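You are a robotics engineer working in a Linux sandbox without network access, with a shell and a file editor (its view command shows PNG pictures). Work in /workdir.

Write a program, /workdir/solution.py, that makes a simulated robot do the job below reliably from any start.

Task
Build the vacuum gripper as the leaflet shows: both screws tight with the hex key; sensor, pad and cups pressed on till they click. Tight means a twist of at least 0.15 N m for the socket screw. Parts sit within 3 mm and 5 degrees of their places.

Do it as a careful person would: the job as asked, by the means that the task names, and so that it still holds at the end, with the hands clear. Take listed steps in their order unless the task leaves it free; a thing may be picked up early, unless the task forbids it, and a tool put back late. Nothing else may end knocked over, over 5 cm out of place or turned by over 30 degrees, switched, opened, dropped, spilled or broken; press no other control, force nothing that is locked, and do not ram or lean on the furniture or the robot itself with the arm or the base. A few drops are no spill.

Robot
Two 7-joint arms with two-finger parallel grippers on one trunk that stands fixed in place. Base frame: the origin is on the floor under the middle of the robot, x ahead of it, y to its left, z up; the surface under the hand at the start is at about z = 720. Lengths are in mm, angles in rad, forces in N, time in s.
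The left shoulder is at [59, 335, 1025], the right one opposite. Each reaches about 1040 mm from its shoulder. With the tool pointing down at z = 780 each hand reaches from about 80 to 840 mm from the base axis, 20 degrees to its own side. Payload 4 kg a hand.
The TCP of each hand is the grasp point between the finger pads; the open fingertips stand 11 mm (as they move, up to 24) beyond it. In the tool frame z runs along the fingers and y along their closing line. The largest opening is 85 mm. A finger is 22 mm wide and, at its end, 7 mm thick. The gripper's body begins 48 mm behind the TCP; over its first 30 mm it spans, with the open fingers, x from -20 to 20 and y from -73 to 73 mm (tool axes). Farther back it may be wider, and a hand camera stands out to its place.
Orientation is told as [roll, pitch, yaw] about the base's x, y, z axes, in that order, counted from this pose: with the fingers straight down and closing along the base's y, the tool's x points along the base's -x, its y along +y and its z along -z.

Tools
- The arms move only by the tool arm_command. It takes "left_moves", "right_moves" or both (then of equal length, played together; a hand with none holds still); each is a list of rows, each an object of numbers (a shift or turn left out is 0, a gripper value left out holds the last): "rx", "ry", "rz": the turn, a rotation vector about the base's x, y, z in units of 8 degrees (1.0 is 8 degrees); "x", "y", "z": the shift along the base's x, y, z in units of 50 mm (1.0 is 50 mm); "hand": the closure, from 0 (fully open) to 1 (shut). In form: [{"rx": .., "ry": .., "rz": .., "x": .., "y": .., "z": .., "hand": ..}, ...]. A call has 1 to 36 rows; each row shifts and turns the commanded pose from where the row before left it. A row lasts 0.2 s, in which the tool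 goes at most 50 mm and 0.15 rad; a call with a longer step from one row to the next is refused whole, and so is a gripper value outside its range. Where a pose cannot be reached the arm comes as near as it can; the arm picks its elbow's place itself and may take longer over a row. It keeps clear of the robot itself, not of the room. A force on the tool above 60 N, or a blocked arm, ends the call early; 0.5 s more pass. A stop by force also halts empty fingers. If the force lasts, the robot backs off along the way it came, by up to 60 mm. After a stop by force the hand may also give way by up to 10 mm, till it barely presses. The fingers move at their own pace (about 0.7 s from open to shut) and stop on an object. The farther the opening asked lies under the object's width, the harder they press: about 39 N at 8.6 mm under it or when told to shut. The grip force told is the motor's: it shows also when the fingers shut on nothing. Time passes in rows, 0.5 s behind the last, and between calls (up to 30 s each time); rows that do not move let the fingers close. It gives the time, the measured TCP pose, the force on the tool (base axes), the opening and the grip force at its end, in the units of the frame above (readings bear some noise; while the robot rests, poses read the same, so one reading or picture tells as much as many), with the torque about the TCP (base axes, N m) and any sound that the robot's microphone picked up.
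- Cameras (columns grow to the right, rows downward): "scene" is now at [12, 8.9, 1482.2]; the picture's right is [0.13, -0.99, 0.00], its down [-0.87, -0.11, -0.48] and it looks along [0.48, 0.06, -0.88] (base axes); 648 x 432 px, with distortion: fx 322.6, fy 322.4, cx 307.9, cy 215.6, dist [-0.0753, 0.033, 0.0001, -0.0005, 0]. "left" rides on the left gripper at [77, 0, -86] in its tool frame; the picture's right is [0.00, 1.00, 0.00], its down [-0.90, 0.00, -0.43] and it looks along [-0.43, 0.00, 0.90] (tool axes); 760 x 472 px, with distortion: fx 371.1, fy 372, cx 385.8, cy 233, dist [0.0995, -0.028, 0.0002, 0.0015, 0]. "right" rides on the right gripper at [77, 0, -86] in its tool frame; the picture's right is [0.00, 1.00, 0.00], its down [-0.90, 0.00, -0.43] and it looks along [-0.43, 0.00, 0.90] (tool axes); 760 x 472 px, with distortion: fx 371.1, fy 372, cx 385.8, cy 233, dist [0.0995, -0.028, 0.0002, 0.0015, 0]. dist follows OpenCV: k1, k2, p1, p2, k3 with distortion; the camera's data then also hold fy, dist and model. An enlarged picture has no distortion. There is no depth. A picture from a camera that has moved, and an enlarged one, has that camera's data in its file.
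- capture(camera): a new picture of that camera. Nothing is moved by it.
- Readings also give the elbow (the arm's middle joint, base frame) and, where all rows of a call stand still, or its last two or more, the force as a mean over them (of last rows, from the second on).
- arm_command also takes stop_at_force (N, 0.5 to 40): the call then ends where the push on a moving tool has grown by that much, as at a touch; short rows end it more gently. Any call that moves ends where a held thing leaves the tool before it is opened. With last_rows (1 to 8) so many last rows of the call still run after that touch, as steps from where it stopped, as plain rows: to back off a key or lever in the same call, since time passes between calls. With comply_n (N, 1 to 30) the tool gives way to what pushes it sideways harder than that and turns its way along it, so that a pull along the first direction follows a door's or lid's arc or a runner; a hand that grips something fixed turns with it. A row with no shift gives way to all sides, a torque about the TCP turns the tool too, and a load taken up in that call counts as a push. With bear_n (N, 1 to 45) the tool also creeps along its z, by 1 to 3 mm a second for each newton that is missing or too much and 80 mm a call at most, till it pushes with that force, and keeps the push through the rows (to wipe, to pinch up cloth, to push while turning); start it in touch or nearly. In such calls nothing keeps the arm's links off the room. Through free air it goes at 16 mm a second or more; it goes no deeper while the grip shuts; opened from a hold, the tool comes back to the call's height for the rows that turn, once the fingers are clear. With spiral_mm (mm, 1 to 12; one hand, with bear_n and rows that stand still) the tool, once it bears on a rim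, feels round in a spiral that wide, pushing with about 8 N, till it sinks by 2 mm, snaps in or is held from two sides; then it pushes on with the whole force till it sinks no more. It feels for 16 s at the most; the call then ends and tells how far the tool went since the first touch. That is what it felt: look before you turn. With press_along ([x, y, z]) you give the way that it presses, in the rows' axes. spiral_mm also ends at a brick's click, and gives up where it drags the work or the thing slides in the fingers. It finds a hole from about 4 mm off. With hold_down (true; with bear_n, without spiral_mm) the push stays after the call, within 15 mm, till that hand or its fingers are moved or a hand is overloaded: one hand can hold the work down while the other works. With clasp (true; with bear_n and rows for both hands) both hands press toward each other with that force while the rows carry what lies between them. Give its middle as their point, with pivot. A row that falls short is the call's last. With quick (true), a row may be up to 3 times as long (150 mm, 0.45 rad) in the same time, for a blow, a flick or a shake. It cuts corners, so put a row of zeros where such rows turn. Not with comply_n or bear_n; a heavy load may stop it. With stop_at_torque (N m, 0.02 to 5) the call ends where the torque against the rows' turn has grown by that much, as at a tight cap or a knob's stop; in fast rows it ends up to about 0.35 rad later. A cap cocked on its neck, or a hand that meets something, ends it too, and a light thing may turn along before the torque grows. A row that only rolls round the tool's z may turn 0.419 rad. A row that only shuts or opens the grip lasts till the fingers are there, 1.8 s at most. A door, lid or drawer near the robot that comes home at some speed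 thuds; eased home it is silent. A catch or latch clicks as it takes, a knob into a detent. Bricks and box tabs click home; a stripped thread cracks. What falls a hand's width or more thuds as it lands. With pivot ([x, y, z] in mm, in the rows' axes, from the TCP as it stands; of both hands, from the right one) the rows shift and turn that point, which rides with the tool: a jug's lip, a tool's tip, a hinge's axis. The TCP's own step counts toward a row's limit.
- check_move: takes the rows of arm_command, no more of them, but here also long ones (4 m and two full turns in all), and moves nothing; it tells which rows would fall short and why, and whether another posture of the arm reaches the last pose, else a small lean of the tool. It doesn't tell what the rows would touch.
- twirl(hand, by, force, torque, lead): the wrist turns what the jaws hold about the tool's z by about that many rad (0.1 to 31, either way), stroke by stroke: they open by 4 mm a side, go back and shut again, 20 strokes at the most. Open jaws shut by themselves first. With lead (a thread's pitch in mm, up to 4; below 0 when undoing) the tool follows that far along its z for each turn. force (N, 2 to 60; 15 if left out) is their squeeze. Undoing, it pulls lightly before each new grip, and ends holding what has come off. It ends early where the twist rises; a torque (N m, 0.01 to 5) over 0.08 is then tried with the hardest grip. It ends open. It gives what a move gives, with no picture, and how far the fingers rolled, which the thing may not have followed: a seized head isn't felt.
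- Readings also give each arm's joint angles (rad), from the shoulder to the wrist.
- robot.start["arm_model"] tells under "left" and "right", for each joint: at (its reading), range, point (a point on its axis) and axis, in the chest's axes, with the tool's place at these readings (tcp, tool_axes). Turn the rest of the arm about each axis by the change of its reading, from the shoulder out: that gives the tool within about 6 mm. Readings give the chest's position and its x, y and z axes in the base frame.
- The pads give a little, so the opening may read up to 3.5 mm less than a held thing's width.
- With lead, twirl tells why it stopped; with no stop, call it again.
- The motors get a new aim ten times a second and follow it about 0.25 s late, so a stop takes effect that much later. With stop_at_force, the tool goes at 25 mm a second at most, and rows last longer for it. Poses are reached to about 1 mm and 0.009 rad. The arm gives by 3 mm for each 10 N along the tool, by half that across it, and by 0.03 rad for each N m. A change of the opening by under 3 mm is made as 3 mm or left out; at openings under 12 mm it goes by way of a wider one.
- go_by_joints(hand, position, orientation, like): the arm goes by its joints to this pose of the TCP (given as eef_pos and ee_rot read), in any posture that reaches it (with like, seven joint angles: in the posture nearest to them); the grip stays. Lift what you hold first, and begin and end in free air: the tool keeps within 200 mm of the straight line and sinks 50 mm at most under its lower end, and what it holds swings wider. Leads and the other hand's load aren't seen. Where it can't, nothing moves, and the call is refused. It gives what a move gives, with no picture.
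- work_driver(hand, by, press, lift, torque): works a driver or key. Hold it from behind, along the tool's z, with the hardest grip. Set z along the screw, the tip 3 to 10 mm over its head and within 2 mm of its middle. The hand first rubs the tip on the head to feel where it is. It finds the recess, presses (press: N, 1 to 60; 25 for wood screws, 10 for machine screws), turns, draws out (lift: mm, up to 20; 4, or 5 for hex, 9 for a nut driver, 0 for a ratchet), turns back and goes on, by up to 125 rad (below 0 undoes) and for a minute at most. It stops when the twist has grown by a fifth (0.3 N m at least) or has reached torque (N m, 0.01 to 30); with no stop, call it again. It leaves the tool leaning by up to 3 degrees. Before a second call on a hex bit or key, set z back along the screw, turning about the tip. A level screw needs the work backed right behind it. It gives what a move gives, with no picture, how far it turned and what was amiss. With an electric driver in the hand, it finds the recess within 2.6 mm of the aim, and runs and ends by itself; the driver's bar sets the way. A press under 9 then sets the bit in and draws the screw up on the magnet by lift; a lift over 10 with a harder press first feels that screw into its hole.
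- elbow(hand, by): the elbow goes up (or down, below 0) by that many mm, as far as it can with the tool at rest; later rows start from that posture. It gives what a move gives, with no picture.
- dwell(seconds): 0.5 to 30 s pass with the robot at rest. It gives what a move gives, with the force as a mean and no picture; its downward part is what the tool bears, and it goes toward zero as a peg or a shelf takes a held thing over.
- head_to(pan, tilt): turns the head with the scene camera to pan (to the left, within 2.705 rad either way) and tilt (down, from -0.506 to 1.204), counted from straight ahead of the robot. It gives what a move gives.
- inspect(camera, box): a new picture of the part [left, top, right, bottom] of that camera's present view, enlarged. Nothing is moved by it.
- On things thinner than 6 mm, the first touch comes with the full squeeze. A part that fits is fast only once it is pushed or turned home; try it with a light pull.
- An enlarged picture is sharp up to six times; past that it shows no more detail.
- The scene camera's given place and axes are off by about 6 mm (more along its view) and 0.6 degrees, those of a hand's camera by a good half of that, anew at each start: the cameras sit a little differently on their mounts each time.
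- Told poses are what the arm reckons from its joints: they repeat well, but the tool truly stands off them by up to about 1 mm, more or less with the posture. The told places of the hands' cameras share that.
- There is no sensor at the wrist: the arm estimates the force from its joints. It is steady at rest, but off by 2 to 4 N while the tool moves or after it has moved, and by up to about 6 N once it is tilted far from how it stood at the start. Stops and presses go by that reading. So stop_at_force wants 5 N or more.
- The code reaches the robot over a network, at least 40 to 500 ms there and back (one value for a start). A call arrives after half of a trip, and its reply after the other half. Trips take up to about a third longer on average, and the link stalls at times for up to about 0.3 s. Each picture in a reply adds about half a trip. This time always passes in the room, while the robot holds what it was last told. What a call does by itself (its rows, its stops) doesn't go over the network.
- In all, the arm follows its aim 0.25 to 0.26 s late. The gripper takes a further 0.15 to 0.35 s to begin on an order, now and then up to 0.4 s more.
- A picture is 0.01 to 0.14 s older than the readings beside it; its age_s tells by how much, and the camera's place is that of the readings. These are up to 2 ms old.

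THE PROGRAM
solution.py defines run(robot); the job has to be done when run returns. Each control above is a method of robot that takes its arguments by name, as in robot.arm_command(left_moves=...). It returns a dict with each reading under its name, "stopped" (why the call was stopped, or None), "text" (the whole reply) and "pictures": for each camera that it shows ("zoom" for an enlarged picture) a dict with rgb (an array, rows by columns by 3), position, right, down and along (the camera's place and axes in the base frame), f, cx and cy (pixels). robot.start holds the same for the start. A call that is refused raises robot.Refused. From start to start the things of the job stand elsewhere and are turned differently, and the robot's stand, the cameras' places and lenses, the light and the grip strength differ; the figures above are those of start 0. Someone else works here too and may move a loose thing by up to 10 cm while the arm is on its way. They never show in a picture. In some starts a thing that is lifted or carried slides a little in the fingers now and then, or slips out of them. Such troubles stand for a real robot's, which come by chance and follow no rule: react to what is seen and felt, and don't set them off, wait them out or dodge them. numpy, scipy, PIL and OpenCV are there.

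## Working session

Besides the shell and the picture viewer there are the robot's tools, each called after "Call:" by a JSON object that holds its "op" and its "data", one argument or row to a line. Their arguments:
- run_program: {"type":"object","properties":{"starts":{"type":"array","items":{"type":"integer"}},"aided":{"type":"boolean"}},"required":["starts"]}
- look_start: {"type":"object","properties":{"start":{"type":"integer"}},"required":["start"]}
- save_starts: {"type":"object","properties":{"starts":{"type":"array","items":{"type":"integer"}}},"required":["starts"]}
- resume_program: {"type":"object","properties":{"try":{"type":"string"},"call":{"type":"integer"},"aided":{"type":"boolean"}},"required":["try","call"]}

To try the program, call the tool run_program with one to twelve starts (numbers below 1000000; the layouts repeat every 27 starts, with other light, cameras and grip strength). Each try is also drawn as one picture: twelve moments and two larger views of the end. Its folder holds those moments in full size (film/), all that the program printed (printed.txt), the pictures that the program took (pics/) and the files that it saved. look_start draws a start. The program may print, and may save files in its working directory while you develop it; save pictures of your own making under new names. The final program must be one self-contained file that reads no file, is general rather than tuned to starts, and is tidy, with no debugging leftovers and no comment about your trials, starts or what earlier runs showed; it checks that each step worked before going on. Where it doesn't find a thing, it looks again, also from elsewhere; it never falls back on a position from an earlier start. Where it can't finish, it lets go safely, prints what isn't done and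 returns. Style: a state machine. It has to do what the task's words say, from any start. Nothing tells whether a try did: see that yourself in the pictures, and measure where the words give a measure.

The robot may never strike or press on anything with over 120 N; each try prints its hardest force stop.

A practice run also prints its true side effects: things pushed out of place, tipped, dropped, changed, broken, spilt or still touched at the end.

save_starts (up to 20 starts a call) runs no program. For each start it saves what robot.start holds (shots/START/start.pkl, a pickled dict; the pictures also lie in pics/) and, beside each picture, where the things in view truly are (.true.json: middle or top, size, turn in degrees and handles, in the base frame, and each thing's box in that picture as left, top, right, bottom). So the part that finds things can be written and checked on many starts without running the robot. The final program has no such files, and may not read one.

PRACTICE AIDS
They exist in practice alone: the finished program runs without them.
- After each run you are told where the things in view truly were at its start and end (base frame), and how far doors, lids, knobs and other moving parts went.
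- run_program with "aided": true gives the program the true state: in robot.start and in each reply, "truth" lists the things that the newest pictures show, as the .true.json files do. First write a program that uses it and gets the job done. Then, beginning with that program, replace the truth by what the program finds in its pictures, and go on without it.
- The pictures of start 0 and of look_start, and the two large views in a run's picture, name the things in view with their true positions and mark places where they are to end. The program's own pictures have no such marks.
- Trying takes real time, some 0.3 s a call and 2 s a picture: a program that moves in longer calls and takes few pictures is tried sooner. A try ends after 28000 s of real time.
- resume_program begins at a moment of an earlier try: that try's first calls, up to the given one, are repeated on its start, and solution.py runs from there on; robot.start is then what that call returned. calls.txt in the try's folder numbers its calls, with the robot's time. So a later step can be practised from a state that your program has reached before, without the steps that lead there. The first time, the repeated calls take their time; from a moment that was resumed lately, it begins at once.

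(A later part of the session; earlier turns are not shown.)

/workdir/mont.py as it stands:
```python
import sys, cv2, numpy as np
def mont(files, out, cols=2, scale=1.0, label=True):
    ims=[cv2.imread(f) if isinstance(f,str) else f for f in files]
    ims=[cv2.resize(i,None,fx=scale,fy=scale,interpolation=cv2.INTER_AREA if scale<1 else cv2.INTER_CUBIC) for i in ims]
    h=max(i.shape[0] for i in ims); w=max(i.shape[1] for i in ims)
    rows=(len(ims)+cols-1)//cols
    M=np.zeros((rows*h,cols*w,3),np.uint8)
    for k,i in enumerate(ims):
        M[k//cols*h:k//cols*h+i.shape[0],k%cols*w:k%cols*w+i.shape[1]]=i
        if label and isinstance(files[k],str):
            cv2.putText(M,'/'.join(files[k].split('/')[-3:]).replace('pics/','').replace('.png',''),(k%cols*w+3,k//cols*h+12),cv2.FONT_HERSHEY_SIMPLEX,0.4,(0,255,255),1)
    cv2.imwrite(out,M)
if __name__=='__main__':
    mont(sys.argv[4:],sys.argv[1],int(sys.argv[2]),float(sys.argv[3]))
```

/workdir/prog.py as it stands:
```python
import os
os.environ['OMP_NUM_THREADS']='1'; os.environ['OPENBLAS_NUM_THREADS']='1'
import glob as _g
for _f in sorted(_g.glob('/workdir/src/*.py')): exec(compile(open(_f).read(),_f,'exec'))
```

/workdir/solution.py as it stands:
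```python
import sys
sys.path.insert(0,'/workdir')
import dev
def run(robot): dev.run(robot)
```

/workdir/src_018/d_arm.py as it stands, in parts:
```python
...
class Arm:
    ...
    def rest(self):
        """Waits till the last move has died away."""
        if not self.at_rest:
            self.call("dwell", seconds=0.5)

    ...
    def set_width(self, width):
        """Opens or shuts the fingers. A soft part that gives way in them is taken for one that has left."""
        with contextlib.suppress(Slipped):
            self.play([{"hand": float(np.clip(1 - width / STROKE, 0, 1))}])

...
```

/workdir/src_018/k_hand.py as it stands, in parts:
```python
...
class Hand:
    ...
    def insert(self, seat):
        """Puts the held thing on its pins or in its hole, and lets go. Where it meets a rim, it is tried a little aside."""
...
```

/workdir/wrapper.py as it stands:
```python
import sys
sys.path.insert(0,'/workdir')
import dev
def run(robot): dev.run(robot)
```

```bash
cd /workdir && python3 mont.py v/a.png 3 0.6 runs/018_start16/o1148_cup.jpg runs/018_start16/o1157_cup.jpg runs/018_start16/o1166_cup.jpg runs/018_start8/o0532_spring.jpg runs/018_start8/o0541_spring.jpg runs/018_start12/o0342_screw.jpg; awk '$1>=1222 && $1<=1228' runs/018_start0/log.txt | grep -o "q\[.*"; awk '$1>=704 && $1<=709' runs/018_start8/log.txt | grep -o "q\[.*"
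```

```text
q[-0.2  0.3 -0.2  1.6  0.1  1.2 -0. ] 
q[ 1.3  1.3  0.8  1.1  0.3  0.7 -1.3] 
q[ 1.   1.2  0.1  1.1  1.   1.  -1.8] 
q[ 0.5  1.   0.4  1.  -0.4  1.2  0.3] 
q[ 0.5  1.   0.4  1.  -0.4  1.2  0.3] 
```

View /workdir/v/a.png

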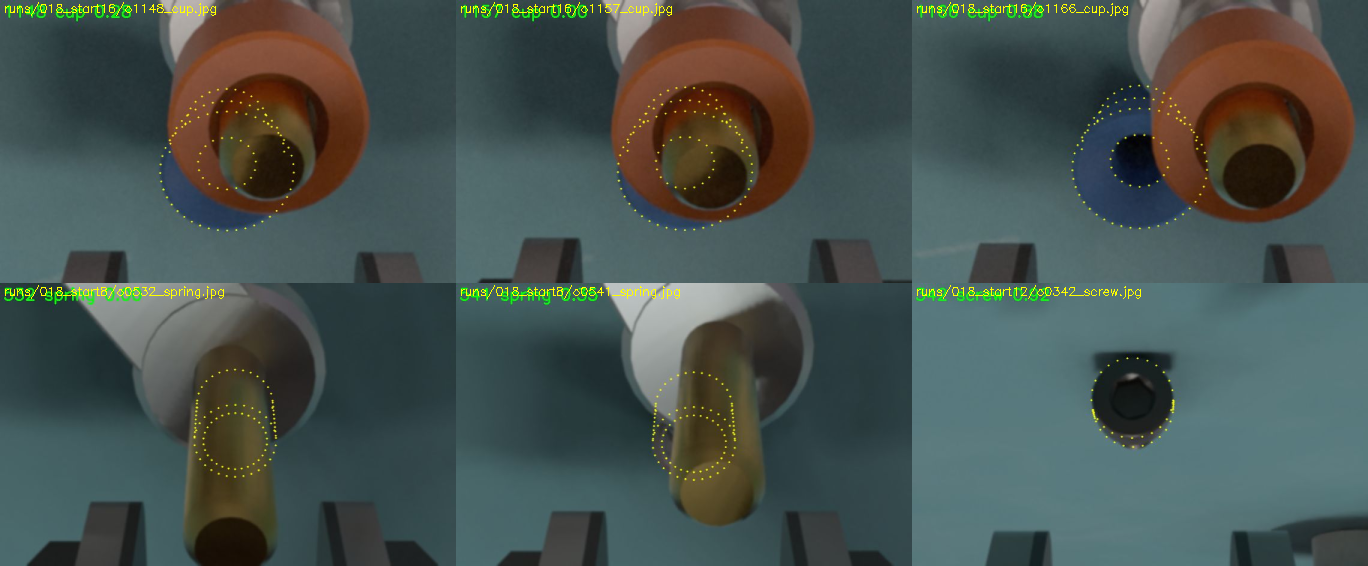

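```bash
cd /workdir && ./lg 018_start16 385 690 150 | grep -v -E "settle|feel|elbow|set_width" | head -60
```

```text
 388 665.5 locate R screw [681.9 -34.7 743.8] -> None cpu2.6
 397 680.4 locate R screw [690.4 -71.8 737. ] -> None cpu7.7
 403 690.1 locate R screw [684. -93.5 737. ] -> None cpu2.7
 412 702.5 locate R screw [ 690.9 -109.5 737. ] -> None cpu7.3
 412 702.5 search [screw] [623.4 -79.9 777.2] 150 True
 427 725.5 scan 5 views
427 726 seen screw: 0.39[ 614. -103.] 0.38[615. -61.] cpu4.1
 433 733.3 locate R screw [ 614.4 -103. 737. ] -> None cpu3.1
 442 755.8 locate R screw [614.6 -60.5 737. ] -> None cpu7.4
 442 755.8 look_again 
 442 755.8 search [screw] [645.3 -80.1 720. ] inf thorough=False
 524 877.0 scan 27 views
524 877 seen screw: 0.54[638. -41.] 0.52[222. 297.] 0.45[ 562. -497.] 0.42[235. 9.] 0.41[ 664. -114.] 0.39[ 194. -462.] 0.37[685. -64.] 0.37[ 661. -12
 533 897.0 locate L screw [638.2 -41.3 745. ] -> None cpu7.2
 536 904.7 PRINT look_again: there is no place to look from
 536 904.7 look_again 
 536 904.7 search [screw] [645.3 -80.1 720. ] inf thorough=True
 625 1028.2 scan 29 views
625 1028 seen screw: 0.60[ 231. -259.] 0.51[ 561. -496.] 0.47[ 630. -117.] 0.46[661. -42.] 0.44[212. 358.] 0.33[ 229. -582.] 0.24[ 697. -109.] 0.16[ 8
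 631 1039.0 locate R screw [ 231.5 -258.7 731.1] -> None cpu2.5
 637 1049.2 locate R screw [ 560.6 -495.6 728.9] -> <575.0 -502.3 723.0 t81@165 y55> err[-0.3 -0.6 0.4] tilt81 cpu1.1
 637 1049.2 plan screw[ 560.7 -498.6 725.4] .. -> [10.24 (right at <575.0 -502.3 723.0 t81@165 y165> tool <547.2 -495.0 747.9 t171@-15 y-15> w13 way1)
 637 1049.2 pick 
 640 1056.7 refit screw 0.81 moved [-0.5 0.8 -0. ] turned1.6 err[-0.7 0.2 0.4] tilt81
 644 1062.7 lay_down 
 644 1062.7 lay_down R [<347.6 172.3 724.6 t81@-60 y-60>]
 646 1068.8 still_holds R -> True op12.7 gf32.8 
 647 1068.8 refit screw 0.73 moved [ 0.1 -0.2 0.1] turned0.2 err[ 0.3 -1. -0.6] tilt82
 647 1068.8 measure_grip R -> 0.25 <24.4 0.0 28.5 t108@180 y180> screw[355.3 159. 761.4] op12.70 err[ 0.3 -1. -0.6] tilt82 
 650 1073.6 make_sure screw[355.1 159.4 727.3]
 657 1085.3 locate L screw [355.1 159.4 727.3] screw[355.1 159.4 727.3] -> <350.1 173.2 723.0 t81@-57 y29> err[ 0.3 -0.2 0.3] tilt82 cpu1.2
 657 1085.3 plan screw[358.3 160.8 725.3] .. -> [6.94 (left at <350.1 173.2 723.0 t81@-57 y123> tool <369.4 144.0 747.3 t135@123 y-57> w13 way1) (left
 657 1085.3 pick 
 660 1089.4 refit screw 0.94 moved [ 0.3 -0.3 -0.2] turned0.9 err[ 0.6 -0.5 0.1] tilt82
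 666 1097.5 insert 
 666 1097.5 insert L screw at (-21, 0)
 667 1098.9 . arm_command {} heard: thud|stopped in row 5 (left hand): the held thing left the tool; the commanded pose is now the measured one [388.9
 667 1098.9 PRINT insert: the fingers have closed further on the part
 668 1099.9 still_holds L -> False op3.6 gf0.1 
 669 1101.1 make_sure screw[379.4 141.9 732. ]
 675 1106.9 locate L screw [379.4 141.9 732. ] screw[379.4 141.9 732. ] -> None cpu2.2
 675 1106.9 search [screw] [379.4 141.9 732. ] 150 False
 684 1122.1 scan 3 views
684 1122 seen screw: 0.56[349. 111.] 0.45[234. 60.] 0.31[220. 173.] 0.21[222. 201.] cpu6.1
 690 1129.7 locate L screw [348.6 110.9 726.7] -> <339.8 99.1 723.1 t81@53 y-30> err[ 0.7 -1. 0.5] tilt81 cpu1.1
 690 1129.7 search [screw] [379.4 141.9 732. ] 150 True
 690 1129.7 plan screw[348.7 111. 725.5] .. -> [7.32 (left at <339.8 99.1 723.1 t81@53 y-127> tool <362.8 129.6 746.5 t135@-127 y53> w13 way1) (left a
 690 1129.7 pick 
```

```bash
cd /workdir && ./lg 018_start10 356 470 170 | grep -E "work_driver|measure_key|PRINT|drive|refit plate|locate|feel.*step=5" | sed -E 's/\{.*\}//' | head -40; echo; ./lg 018_start13 684 760 170 | grep -E "work_driver|measure_key|PRINT|drive|locate|feel.*step=[45]|stopped" | sed -E 's/\{.*\}//' | head -30
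```

```text
 357 591.9 feel right <574.6 -399.7 817.9 t180@140 y-0> step=5 -> -0.56 at[ 575.2 -398.9 817.4] F[ 0.4 0.7 -2.2] op25.6 
 368 607.9 measure_key R -> None <0.3 0.1 93.8 t180@-91 y-0> 
 368 607.9 drive R screw[616.1 20.4 777.2]
 371 611.5 refit plate 0.64 moved [ 0.3 -0.2 0.3] turned0.2 err[-0.3 2.2 -0.3] tilt0
 372 613.6 feel right <615.4 20.1 891.8 t180@0 y33> step=5 -> -1.15 at[615.5 20. 890.7] F[ 1. -0.5 -1.2] op15.6 
 376 637.5 . work_driver  turned: 2.129|stopped: the bit has left its recess [612.8 25.2 880.4] F [-1.6 
 384 652.2 measure_key R -> None <0.3 -0.3 93.7 t180@-91 y-0> 
 384 652.2 drive R screw[616.1 20.4 777.2]
 387 656.2 refit plate 0.65 moved [-0.1 0.2 0.2] turned0.2 err[-0.3 2.4 -0.1] tilt0
 388 658.5 feel right <615.6 20.0 891.6 t180@0 y33> step=5 -> -0.67 at[615.3 19.9 890.9] F[-0.2 0.1 -1.6] op15.6 
 392 695.7 . work_driver  turned: 0.0|stopped: the bit has found no recess [610.9 15.3 885.1] F [0.1 0. 
 401 711.4 measure_key R -> None <-0.6 -0.5 93.6 t180@-93 y-0> 
 401 711.4 drive R screw[616.1 20.4 777.2]
 404 715.4 refit plate 0.66 moved [-0. 0.1 0. ] turned0.1 err[-0.3 2.5 -0.1] tilt0
 405 717.8 feel right <616.5 20.4 891.5 t180@0 y33> step=5 -> -0.98 at[616.6 19.9 890.5] F[ 0.8 0.6 -1.7] op15.6 
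 409 761.4 . work_driver  turned: 0.0|stopped: the bit has slid off the head [612.9 16.9 882.9] F [ 0.5 
 410 762.6 PRINT tighten: the screw at (21, 0) does not get tight
 419 779.3 measure_key R -> None <-0.4 -0.4 93.5 t180@-94 y-0> 
 421 785.1 feel right <574.7 -400.2 853.5 t180@-85 y-0> step=5 -> 0.08 at[ 573.8 -399.5 853.6] F[ 0.5 -0.4 -2. ] op15.6 
 425 790.0 feel right <574.7 -400.2 819.5 t180@-85 y-0> step=5 -> 0.40 at[ 575. -400.5 819.9] F[ 0.1 0.2 -1.4] op15.6 
 433 797.3 locate R key [ 574.6 -400. 805.9] key[ 574.6 -400. 805.9] -> <574.7 -399.2 723.5 t0@-103 y-0> 
 439 806.0 locate R screw [616.1 20.4 777.2] screw[616.1 20.4 777.2] -> <614.7 21.0 762.0 t2@-52 y0> err[-1. 0.6 1. ] tilt0 cpu2.7
 443 815.6 feel right <574.9 -399.4 817.7 t180@76 y-1> step=5 -> -0.25 at[ 575.6 -400.2 817.4] F[ 0.4 -1. -0.4] op25.2 
 454 831.1 measure_key R -> None <0.0 0.3 93.7 t180@53 y-0> 
 454 831.1 drive R screw[615. 20.6 777. ]
 457 835.1 refit plate 0.67 moved [-0. -0.2 -0.1] turned0.1 err[-0.3 2.3 -0.1] tilt0
 458 837.3 feel right <615.5 20.5 891.5 t180@0 y33> step=5 -> -0.93 at[616.1 20.4 890.6] F[ 0.1 -0.4 -1.2] op15.6 
 460 898.0 . work_driver  turned: 11.938 [614.5 19.8 884.2] F [-0.3 0. -1.6]
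 464 964.9 . work_driver  turned: 14.032 [614.8 21. 882.8] F [ 0.3 -0.4 -2. ]
 468 1014.8 . work_driver  turned: 8.098|stopped: the twist has grown [615.2 19.7 873.4] F [ 0.9 0.7 -1.

 684 1441.8 . work_driver  turned: 9.844 [615.3 20.5 887.7] F [-2.4 -1.2 0.3]
 688 1507.0 . work_driver  turned: 13.858 [615.3 20.5 890.5] F [0.6 1.2 0.7]
 692 1558.7 . work_driver  turned: 8.221 [615.5 19. 893.5] F [-1.6 0. -0.4]
 695 1615.0 . work_driver  turned: 0.0|stopped: the bit has found no recess [615.9 20.9 896.5] F [-1.2 -
 699 1624.8 . arm_command  stopped in row 5 (right hand): the force on the tool changed by as much as was asked; the commanded pose now lies on the 
 699 1624.8 feel right <304.5 -239.8 805.1 t180@0 y21> step=4 -> 30.50 at[ 304.7 -239.1 835.6] F[-1. 1.1 2.5] op16.1 
 703 1628.0 measure_key R -> None <0.5 0.0 93.1 t180@-85 y-0> 
 703 1628.0 drive R screw[616. 19.3 777.1]
 707 1636.0 . arm_command  stopped in row 8 (right hand): the force on the tool changed by as much as was asked; the commanded pose now lies on the 
 707 1636.0 feel right <615.7 20.3 886.4 t180@0 y33> step=5 -> 9.89 at[616.3 20. 896.3] F[-1.5 2.1 1.1] op16.1 
 708 1637.2 PRINT tighten: the key met something over the screw
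 712 1644.4 . arm_command  stopped in row 5 (right hand): the force on the tool changed by as much as was asked; the commanded pose now lies on the 
 712 1644.4 feel right <304.5 -239.8 805.1 t180@0 y21> step=4 -> 30.50 at[ 304.2 -239.7 835.6] F[-2.3 1.8 0.5] op16.1 
 716 1647.6 measure_key R -> None <0.5 0.0 93.1 t180@-85 y-0> 
 719 1653.7 feel right <575.9 -400.0 853.1 t180@-97 y0> step=5 -> -0.41 at[ 576.2 -399.5 852.7] F[-0.4 -0.3 -0.9] op16.1 
 723 1658.1 . arm_command  stopped in row 5 (right hand): the force on the tool changed by as much as was asked; the commanded pose now lies on the 
 723 1658.1 feel right <575.9 -400.0 819.1 t180@-97 y0> step=5 -> 20.60 at[ 576.2 -399.3 839.7] F[-0.7 0.3 1.1] op16.1 
 725 1659.7 feel right <577.5 -400.0 853.1 t180@-97 y0> step=5 -> 0.25 at[ 576.7 -400.5 853. ] F[-1.6 -0.1 -0.5] op16.1 
 729 1664.1 . arm_command  stopped in row 5 (right hand): the force on the tool changed by as much as was asked; the commanded pose now lies on the 
 729 1664.1 feel right <577.5 -400.0 819.1 t180@-97 y0> step=5 -> 20.60 at[ 576.8 -399.8 839.7] F[-3.6 0.9 3.7] op16.1 
 731 1665.8 feel right <574.3 -400.0 853.1 t180@-97 y0> step=5 -> -0.79 at[ 576.4 -401.1 854.7] F[-2.2 1.2 0.3] op16.1 
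 735 1670.3 . arm_command  stopped in row 5 (right hand): the force on the tool changed by as much as was asked; the commanded pose now lies on the 
 735 1670.3 feel right <574.3 -400.0 819.1 t180@-97 y0> step=5 -> 20.82 at[ 575.1 -400.6 839.9] F[ 2.1 0.4 -1.4] op16.1 
 737 1671.9 feel right <576.7 -398.6 853.1 t180@-97 y0> step=5 -> 0.73 at[ 575.7 -398.3 852.6] F[3. 1.1 0. ] op16.1 
 741 1676.3 . arm_command  stopped in row 5 (right hand): the force on the tool changed by as much as was asked; the commanded pose now lies on the 
 741 1676.3 feel right <576.7 -398.6 819.1 t180@-97 y0> step=5 -> 20.58 at[ 576.4 -397.8 839.7] F[-1.7 -1.3 1.1] op16.1 
 743 1678.1 feel right <576.7 -401.4 853.1 t180@-97 y0> step=5 -> -0.25 at[ 576.2 -399.7 854.3] F[-3.1 1.3 -0.4] op16.1 
 745 1680.6 . arm_command  stopped in row 5 (right hand): the force on the tool changed by as much as was asked; the commanded pose now lies on the 
 745 1680.6 feel right <576.7 -401.4 819.1 t180@-97 y0> step=5 -> 20.70 at[ 576.4 -401.1 839.8] F[-3.9 1. 1.1] op16.1 
 747 1682.3 feel right <575.1 -398.6 853.1 t180@-97 y0> step=5 -> 0.23 at[ 576.2 -399.5 853.4] F[-2.8 0.8 -0.1] op16.1 
```

```bash
cd /workdir && cat > exp_rel.py <<'EOF'
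import sys
sys.path.insert(0,'/workdir')
import prog as P, numpy as np, cv2
def run(robot):
    a=P.Arm(robot,'left'); ims=[]
    def look(tag):
        r=robot.capture(camera='left'); im=r['pictures']['left']['rgb']; ims.append(im[150:472,220:550,::-1])
        print(tag,a.opening,a.force,[(t['centre'],t['tilt']) for t in r['truth'] if 'screw' in t['name']])
    look('held')
    a.set_width(22); look('open')
    a.rest(); look('rest')
    for i in range(3):
        p=a.pose; a.go([(p+-15*p.axis,15)]); look('back')
    cv2.imwrite('rel.png',np.hstack(ims))
EOF
cp exp_rel.py solution.py
```

```text
(no output)
```

Call:
{"op": "resume_program", "data": {
  "try": "018_start12",
  "call": 409,
  "aided": true
}}

```text
start 12: the program ran to its end; ended at 722 s after 11 calls; force stops 0; side effects: none; picture: runs/020_start12/film.png
truly, at the start (base frame, mm): flange gasket middle [528.0, -283.0, 736.0], turned -100.0 degrees; gripper plate middle [654.0, -280.0, 755.0], turned -92.0 degrees; stem spring middle [632.0, 84.0, 734.0], turned -68.0 degrees; guide collar middle [648.0, 178.0, 731.0], turned 100.0 degrees; stem spring middle [589.0, 275.0, 728.0], turned 81.0 degrees; guide collar middle [636.0, 125.0, 731.0], turned -171.0 degrees; stem spring middle [448.0, 267.0, 728.0], turned -42.0 degrees; guide collar middle [556.0, 120.0, 731.0], turned 84.0 degrees; stem spring middle [541.0, -180.0, 728.0], turned -41.0 degrees; guide collar middle [475.0, 212.0, 725.0], turned -20.0 degrees; lifting pad middle [476.0, -78.0, 733.0], turned -110.0 degrees; cell sensor middle [427.0, 131.0, 728.0], turned 36.0 degrees; socket screw middle [464.0, -170.0, 725.0], turned 166.0 degrees; socket screw middle [611.0, -412.0, 725.0], turned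 -21.0 degrees; suction cup middle [582.0, -187.0, 729.0], turned -100.0 degrees; suction cup middle [444.0, 61.0, 729.0], turned 62.0 degrees
truly, at the end (base frame, mm): flange gasket middle [595.0, -80.0, 767.0], turned -90.0 degrees; gripper plate middle [594.0, -82.0, 790.0], turned -90.0 degrees; stem spring middle [632.0, 84.0, 734.0], turned -68.0 degrees; guide collar middle [636.0, 125.0, 731.0], turned -171.0 degrees; guide collar middle [556.0, 120.0, 731.0], turned 84.0 degrees; stem spring middle [541.0, -180.0, 728.0], turned -41.0 degrees; lifting pad middle [476.0, -78.0, 733.0], turned -110.0 degrees; socket screw middle [616.0, -80.0, 777.0], turned 92.0 degrees; socket screw middle [574.0, -80.0, 777.0], turned -142.0 degrees; suction cup middle [582.0, -187.0, 729.0], turned -100.0 degrees; suction cup middle [681.0, -33.0, 729.0], turned 145.0 degrees; suction cup middle [608.0, -165.0, 729.0], turned -125.0 degrees; t-handle hex key middle [575.0, -500.0, 776.0], turned 0.0 degrees; leaflet middle [836.0, -67.0, 853.0], turned -90.0 degrees
held 12.9 [0.9 0.3 1. ] [([616.0, -80.0, 777.0], 0), ([573.0, -79.0, 784.0], 2)]
open 22.1 [0.8 0.3 1.1] [([616.0, -80.0, 777.0], 0), ([574.0, -80.0, 777.0], 0)]
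rest 22.1 [0.9 0.3 1.1] [([616.0, -80.0, 777.0], 0), ([574.0, -80.0, 777.0], 0)]
back 22.1 [ 2.2  0.  -3.1] [([616.0, -80.0, 777.0], 0), ([574.0, -80.0, 777.0], 0)]
back 22.1 [ 2.1  0.4 -1. ] [([616.0, -80.0, 777.0], 0), ([574.0, -80.0, 777.0], 0)]
back 22.1 [ 1.7  0.9 -1.3] [([616.0, -80.0, 777.0], 0), ([574.0, -80.0, 777.0], 0)]
```

```bash
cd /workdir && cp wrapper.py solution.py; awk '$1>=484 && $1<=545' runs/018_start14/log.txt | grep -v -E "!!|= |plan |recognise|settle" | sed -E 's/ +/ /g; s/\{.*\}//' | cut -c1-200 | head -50
```

```text
 486 1150.2 . work_driver  turned: 14.032 [573.3 -30.9 890.4] F [ 0. -1.1 -4.2]
 486 1150.2 . ['turned: 14.032']
 488 1209.9 . work_driver  turned: 13.003|stopped: the twist has grown [574. -31.2 882.4] F [-0.5 -0.6 -2.1]
 488 1209.9 . ['turned: 13.003', 'stopped: the twist has grown']
 489 1211.1 go right [[<574.0 -31.3 917.4 t180@78 y-102> 15]] -> None q[ 0.5 0.8 -0.1 1.1 0.1 1.3 -2.4] 
 490 1216.0 go right [[<325.4 -89.3 849.0 t180@0 y43> 35]] None -> None q[ 0.1 0.6 -0.8 2.1 0.6 0.8 -0.6] 
 491 1217.9 . elbow  [325.6 -88.5 849.3] F [-0.9 -1.4 -3.8]
 492 1219.0 still_holds R -> True op16.1 gf36.4 
 493 1221.4 . arm_command  stopped in row 9 (right hand): the force on the tool changed by as much as was asked; the commanded pose now lies on the row's line, as far along as the tool got [326. -89.8
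 493 1221.4 feel right <325.4 -89.3 806.0 t180@0 y43> step=4 -> 16.29 at[326. -89.8 822.3] F[-0.2 -2.2 -2.1] op16.1 
 495 1223.7 go right [[<325.4 -89.3 859.0 t180@0 y43> 15]] -> None q[ 0.5 0.4 -0.3 2.1 0.2 0.7 -0.2] 
 496 1224.8 . dwell  heard: thud [324.9 -89.6 859.3] F [ 0.7 -3.1 -3.1]
 496 1224.8 still_holds R -> False op0.0 gf28.9 
 496 1224.8 PRINT tighten: the key is no longer in the fingers
 496 1224.8 recover 
 496 1224.8 still_holds R -> False op0.0 gf28.9 
 497 1225.4 . arm_command  stopped in row 1 (right hand): the held thing left the tool; the commanded pose is now the measured one [325.1 -88.4 861.7] F [ 0.3 -2.8 -2.8]
 497 1225.4 PRINT recover: the fingers have closed further on the part
 497 1225.4 recover 
 497 1225.4 choose 
 497 1225.4 make_sure key[324.1 -90.2 732. ]
 498 1226.2 go right [[<316.4 -52.1 856.7 t174@-137 y43> 45]] None -> None q[ 0.6 0.5 -0.3 1.9 0.2 0.8 -0.3] 
 501 1229.5 go right [[<337.5 -138.7 853.7 t174@-137 y-9> 45]] None -> None q[ 0.6 0.4 -0. 2. 0. 0.8 -0.8] 
 503 1230.6 locate R key [324.1 -90.2 732. ] key[324.1 -90.2 732. ] -> None cpu8.3
 503 1230.6 search [key] [324.1 -90.2 732. ] 150 False
 504 1240.1 go right [[<337.0 -111.2 940.4 t180@0 y5> 45]] None -> None q[ 0.6 0.2 -0.1 2. 0. 0.9 -0.6] 
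 507 1247.3 go right [[<214.8 -141.5 1003.7 t174@-139 y-11> 45]] None -> None q[ 0.7 -0. -0.2 2. -0. 1.2 -1. ] 
 510 1252.0 go right [[<416.9 -138.2 940.4 t180@0 y-3> 45]] None -> None q[ 0.4 0.3 -0.1 1.8 0. 1. -0.6] 
 512 1253.1 scan 3 views
 512 1253.1 sightings [key] <generator object install.<locals>.sc at False -> {<prog.Kind object at 0x7f90a7c8cb90>: [ 
512 1253 seen key: 0.78[ 219. -205.] 0.00[ 239. -204.] cpu5.7
 513 1255.5 go right [[<276.0 -113.2 944.7 t174@-141 y-13> 45]] None -> None q[ 0.7 0.2 -0.1 2. 0. 1. -1. ] 
 516 1261.6 go right [[<193.1 -119.4 938.2 t174@-141 y142> 45]] None -> None q[ 0.5 0.1 -0.5 2.2 0. 1. 1.5] 
 518 1262.7 locate R key [ 219. -204.9 732.1] -> <142.7 -187.0 744.7 t98@-13 y77> cpu2.3
 518 1262.7 search [key] [324.1 -90.2 732. ] 150 True
 518 1262.7 choose 
 518 1262.7 pick 
 518 1262.7 pick R key[ 219.3 -205. 733. ] (right at <142.7 -187.0 744.7 t98@-13 y77> tool <239.1 -209.6 741.2 t136@167 y-14> w70 way1)
 519 1271.4 go right [[<269.9 -216.4 773.3 t136@167 y-14> 45]] 79.00 -> None q[ 0.3 0.9 0.2 1.9 -0.4 1.1 0. ] 
 521 1272.5 refit key 0.77 moved [ 1.9 0. -0.8] turned1.8 
 522 1275.1 feel right <241.2 -209.8 739.7 t134@166 y-14> step=5 -> -0.02 at[ 241. -209.8 739.9] F[ 2.7 -1.1 -4.4] op78.7 
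 523 1276.3 set_width right 61 -> None op70.1 gf28.5 F[ 2.1 -1.1 -4.3] 
 525 1278.8 go right [[<241.2 -209.8 784.7 t134@166 y-14> 12]] -> None q[ 0.3 0.9 0.2 2. -0.4 1.1 0. ] 
 525 1278.8 return_key 
 525 1278.8 insert R key at (-20, -420)
 525 1278.8 hover R list32 52
 526 1283.3 go right [[<240.9 -210.0 880.0 t134@166 y-14> 35] [<574.5 -439.2 880.0 t126@-90 y-90> 35] [<574.5 -439.2 876.2 t126@-90 y-90> 35]] None -> None q[ 0.8 1.1 1.1 1.6 0. 0.9 -1.7] 
 527 1285.7 . elbow  [ 573.8 -439.2 876.2] F [-1. -0.5 -3.3]
 528 1287.1 feel right <574.5 -439.2 858.2 t126@-90 y-90> step=5 -> -0.60 at[ 574.2 -439.4 857.6] F[-0.9 -0.1 -2.7] op70.1 
 532 1292.0 feel right <574.5 -439.2 824.2 t126@-90 y-90> step=5 -> 0.48 at[ 574.6 -439.7 824.7] F[ 0. -0.4 -1.7] op70.1 
```

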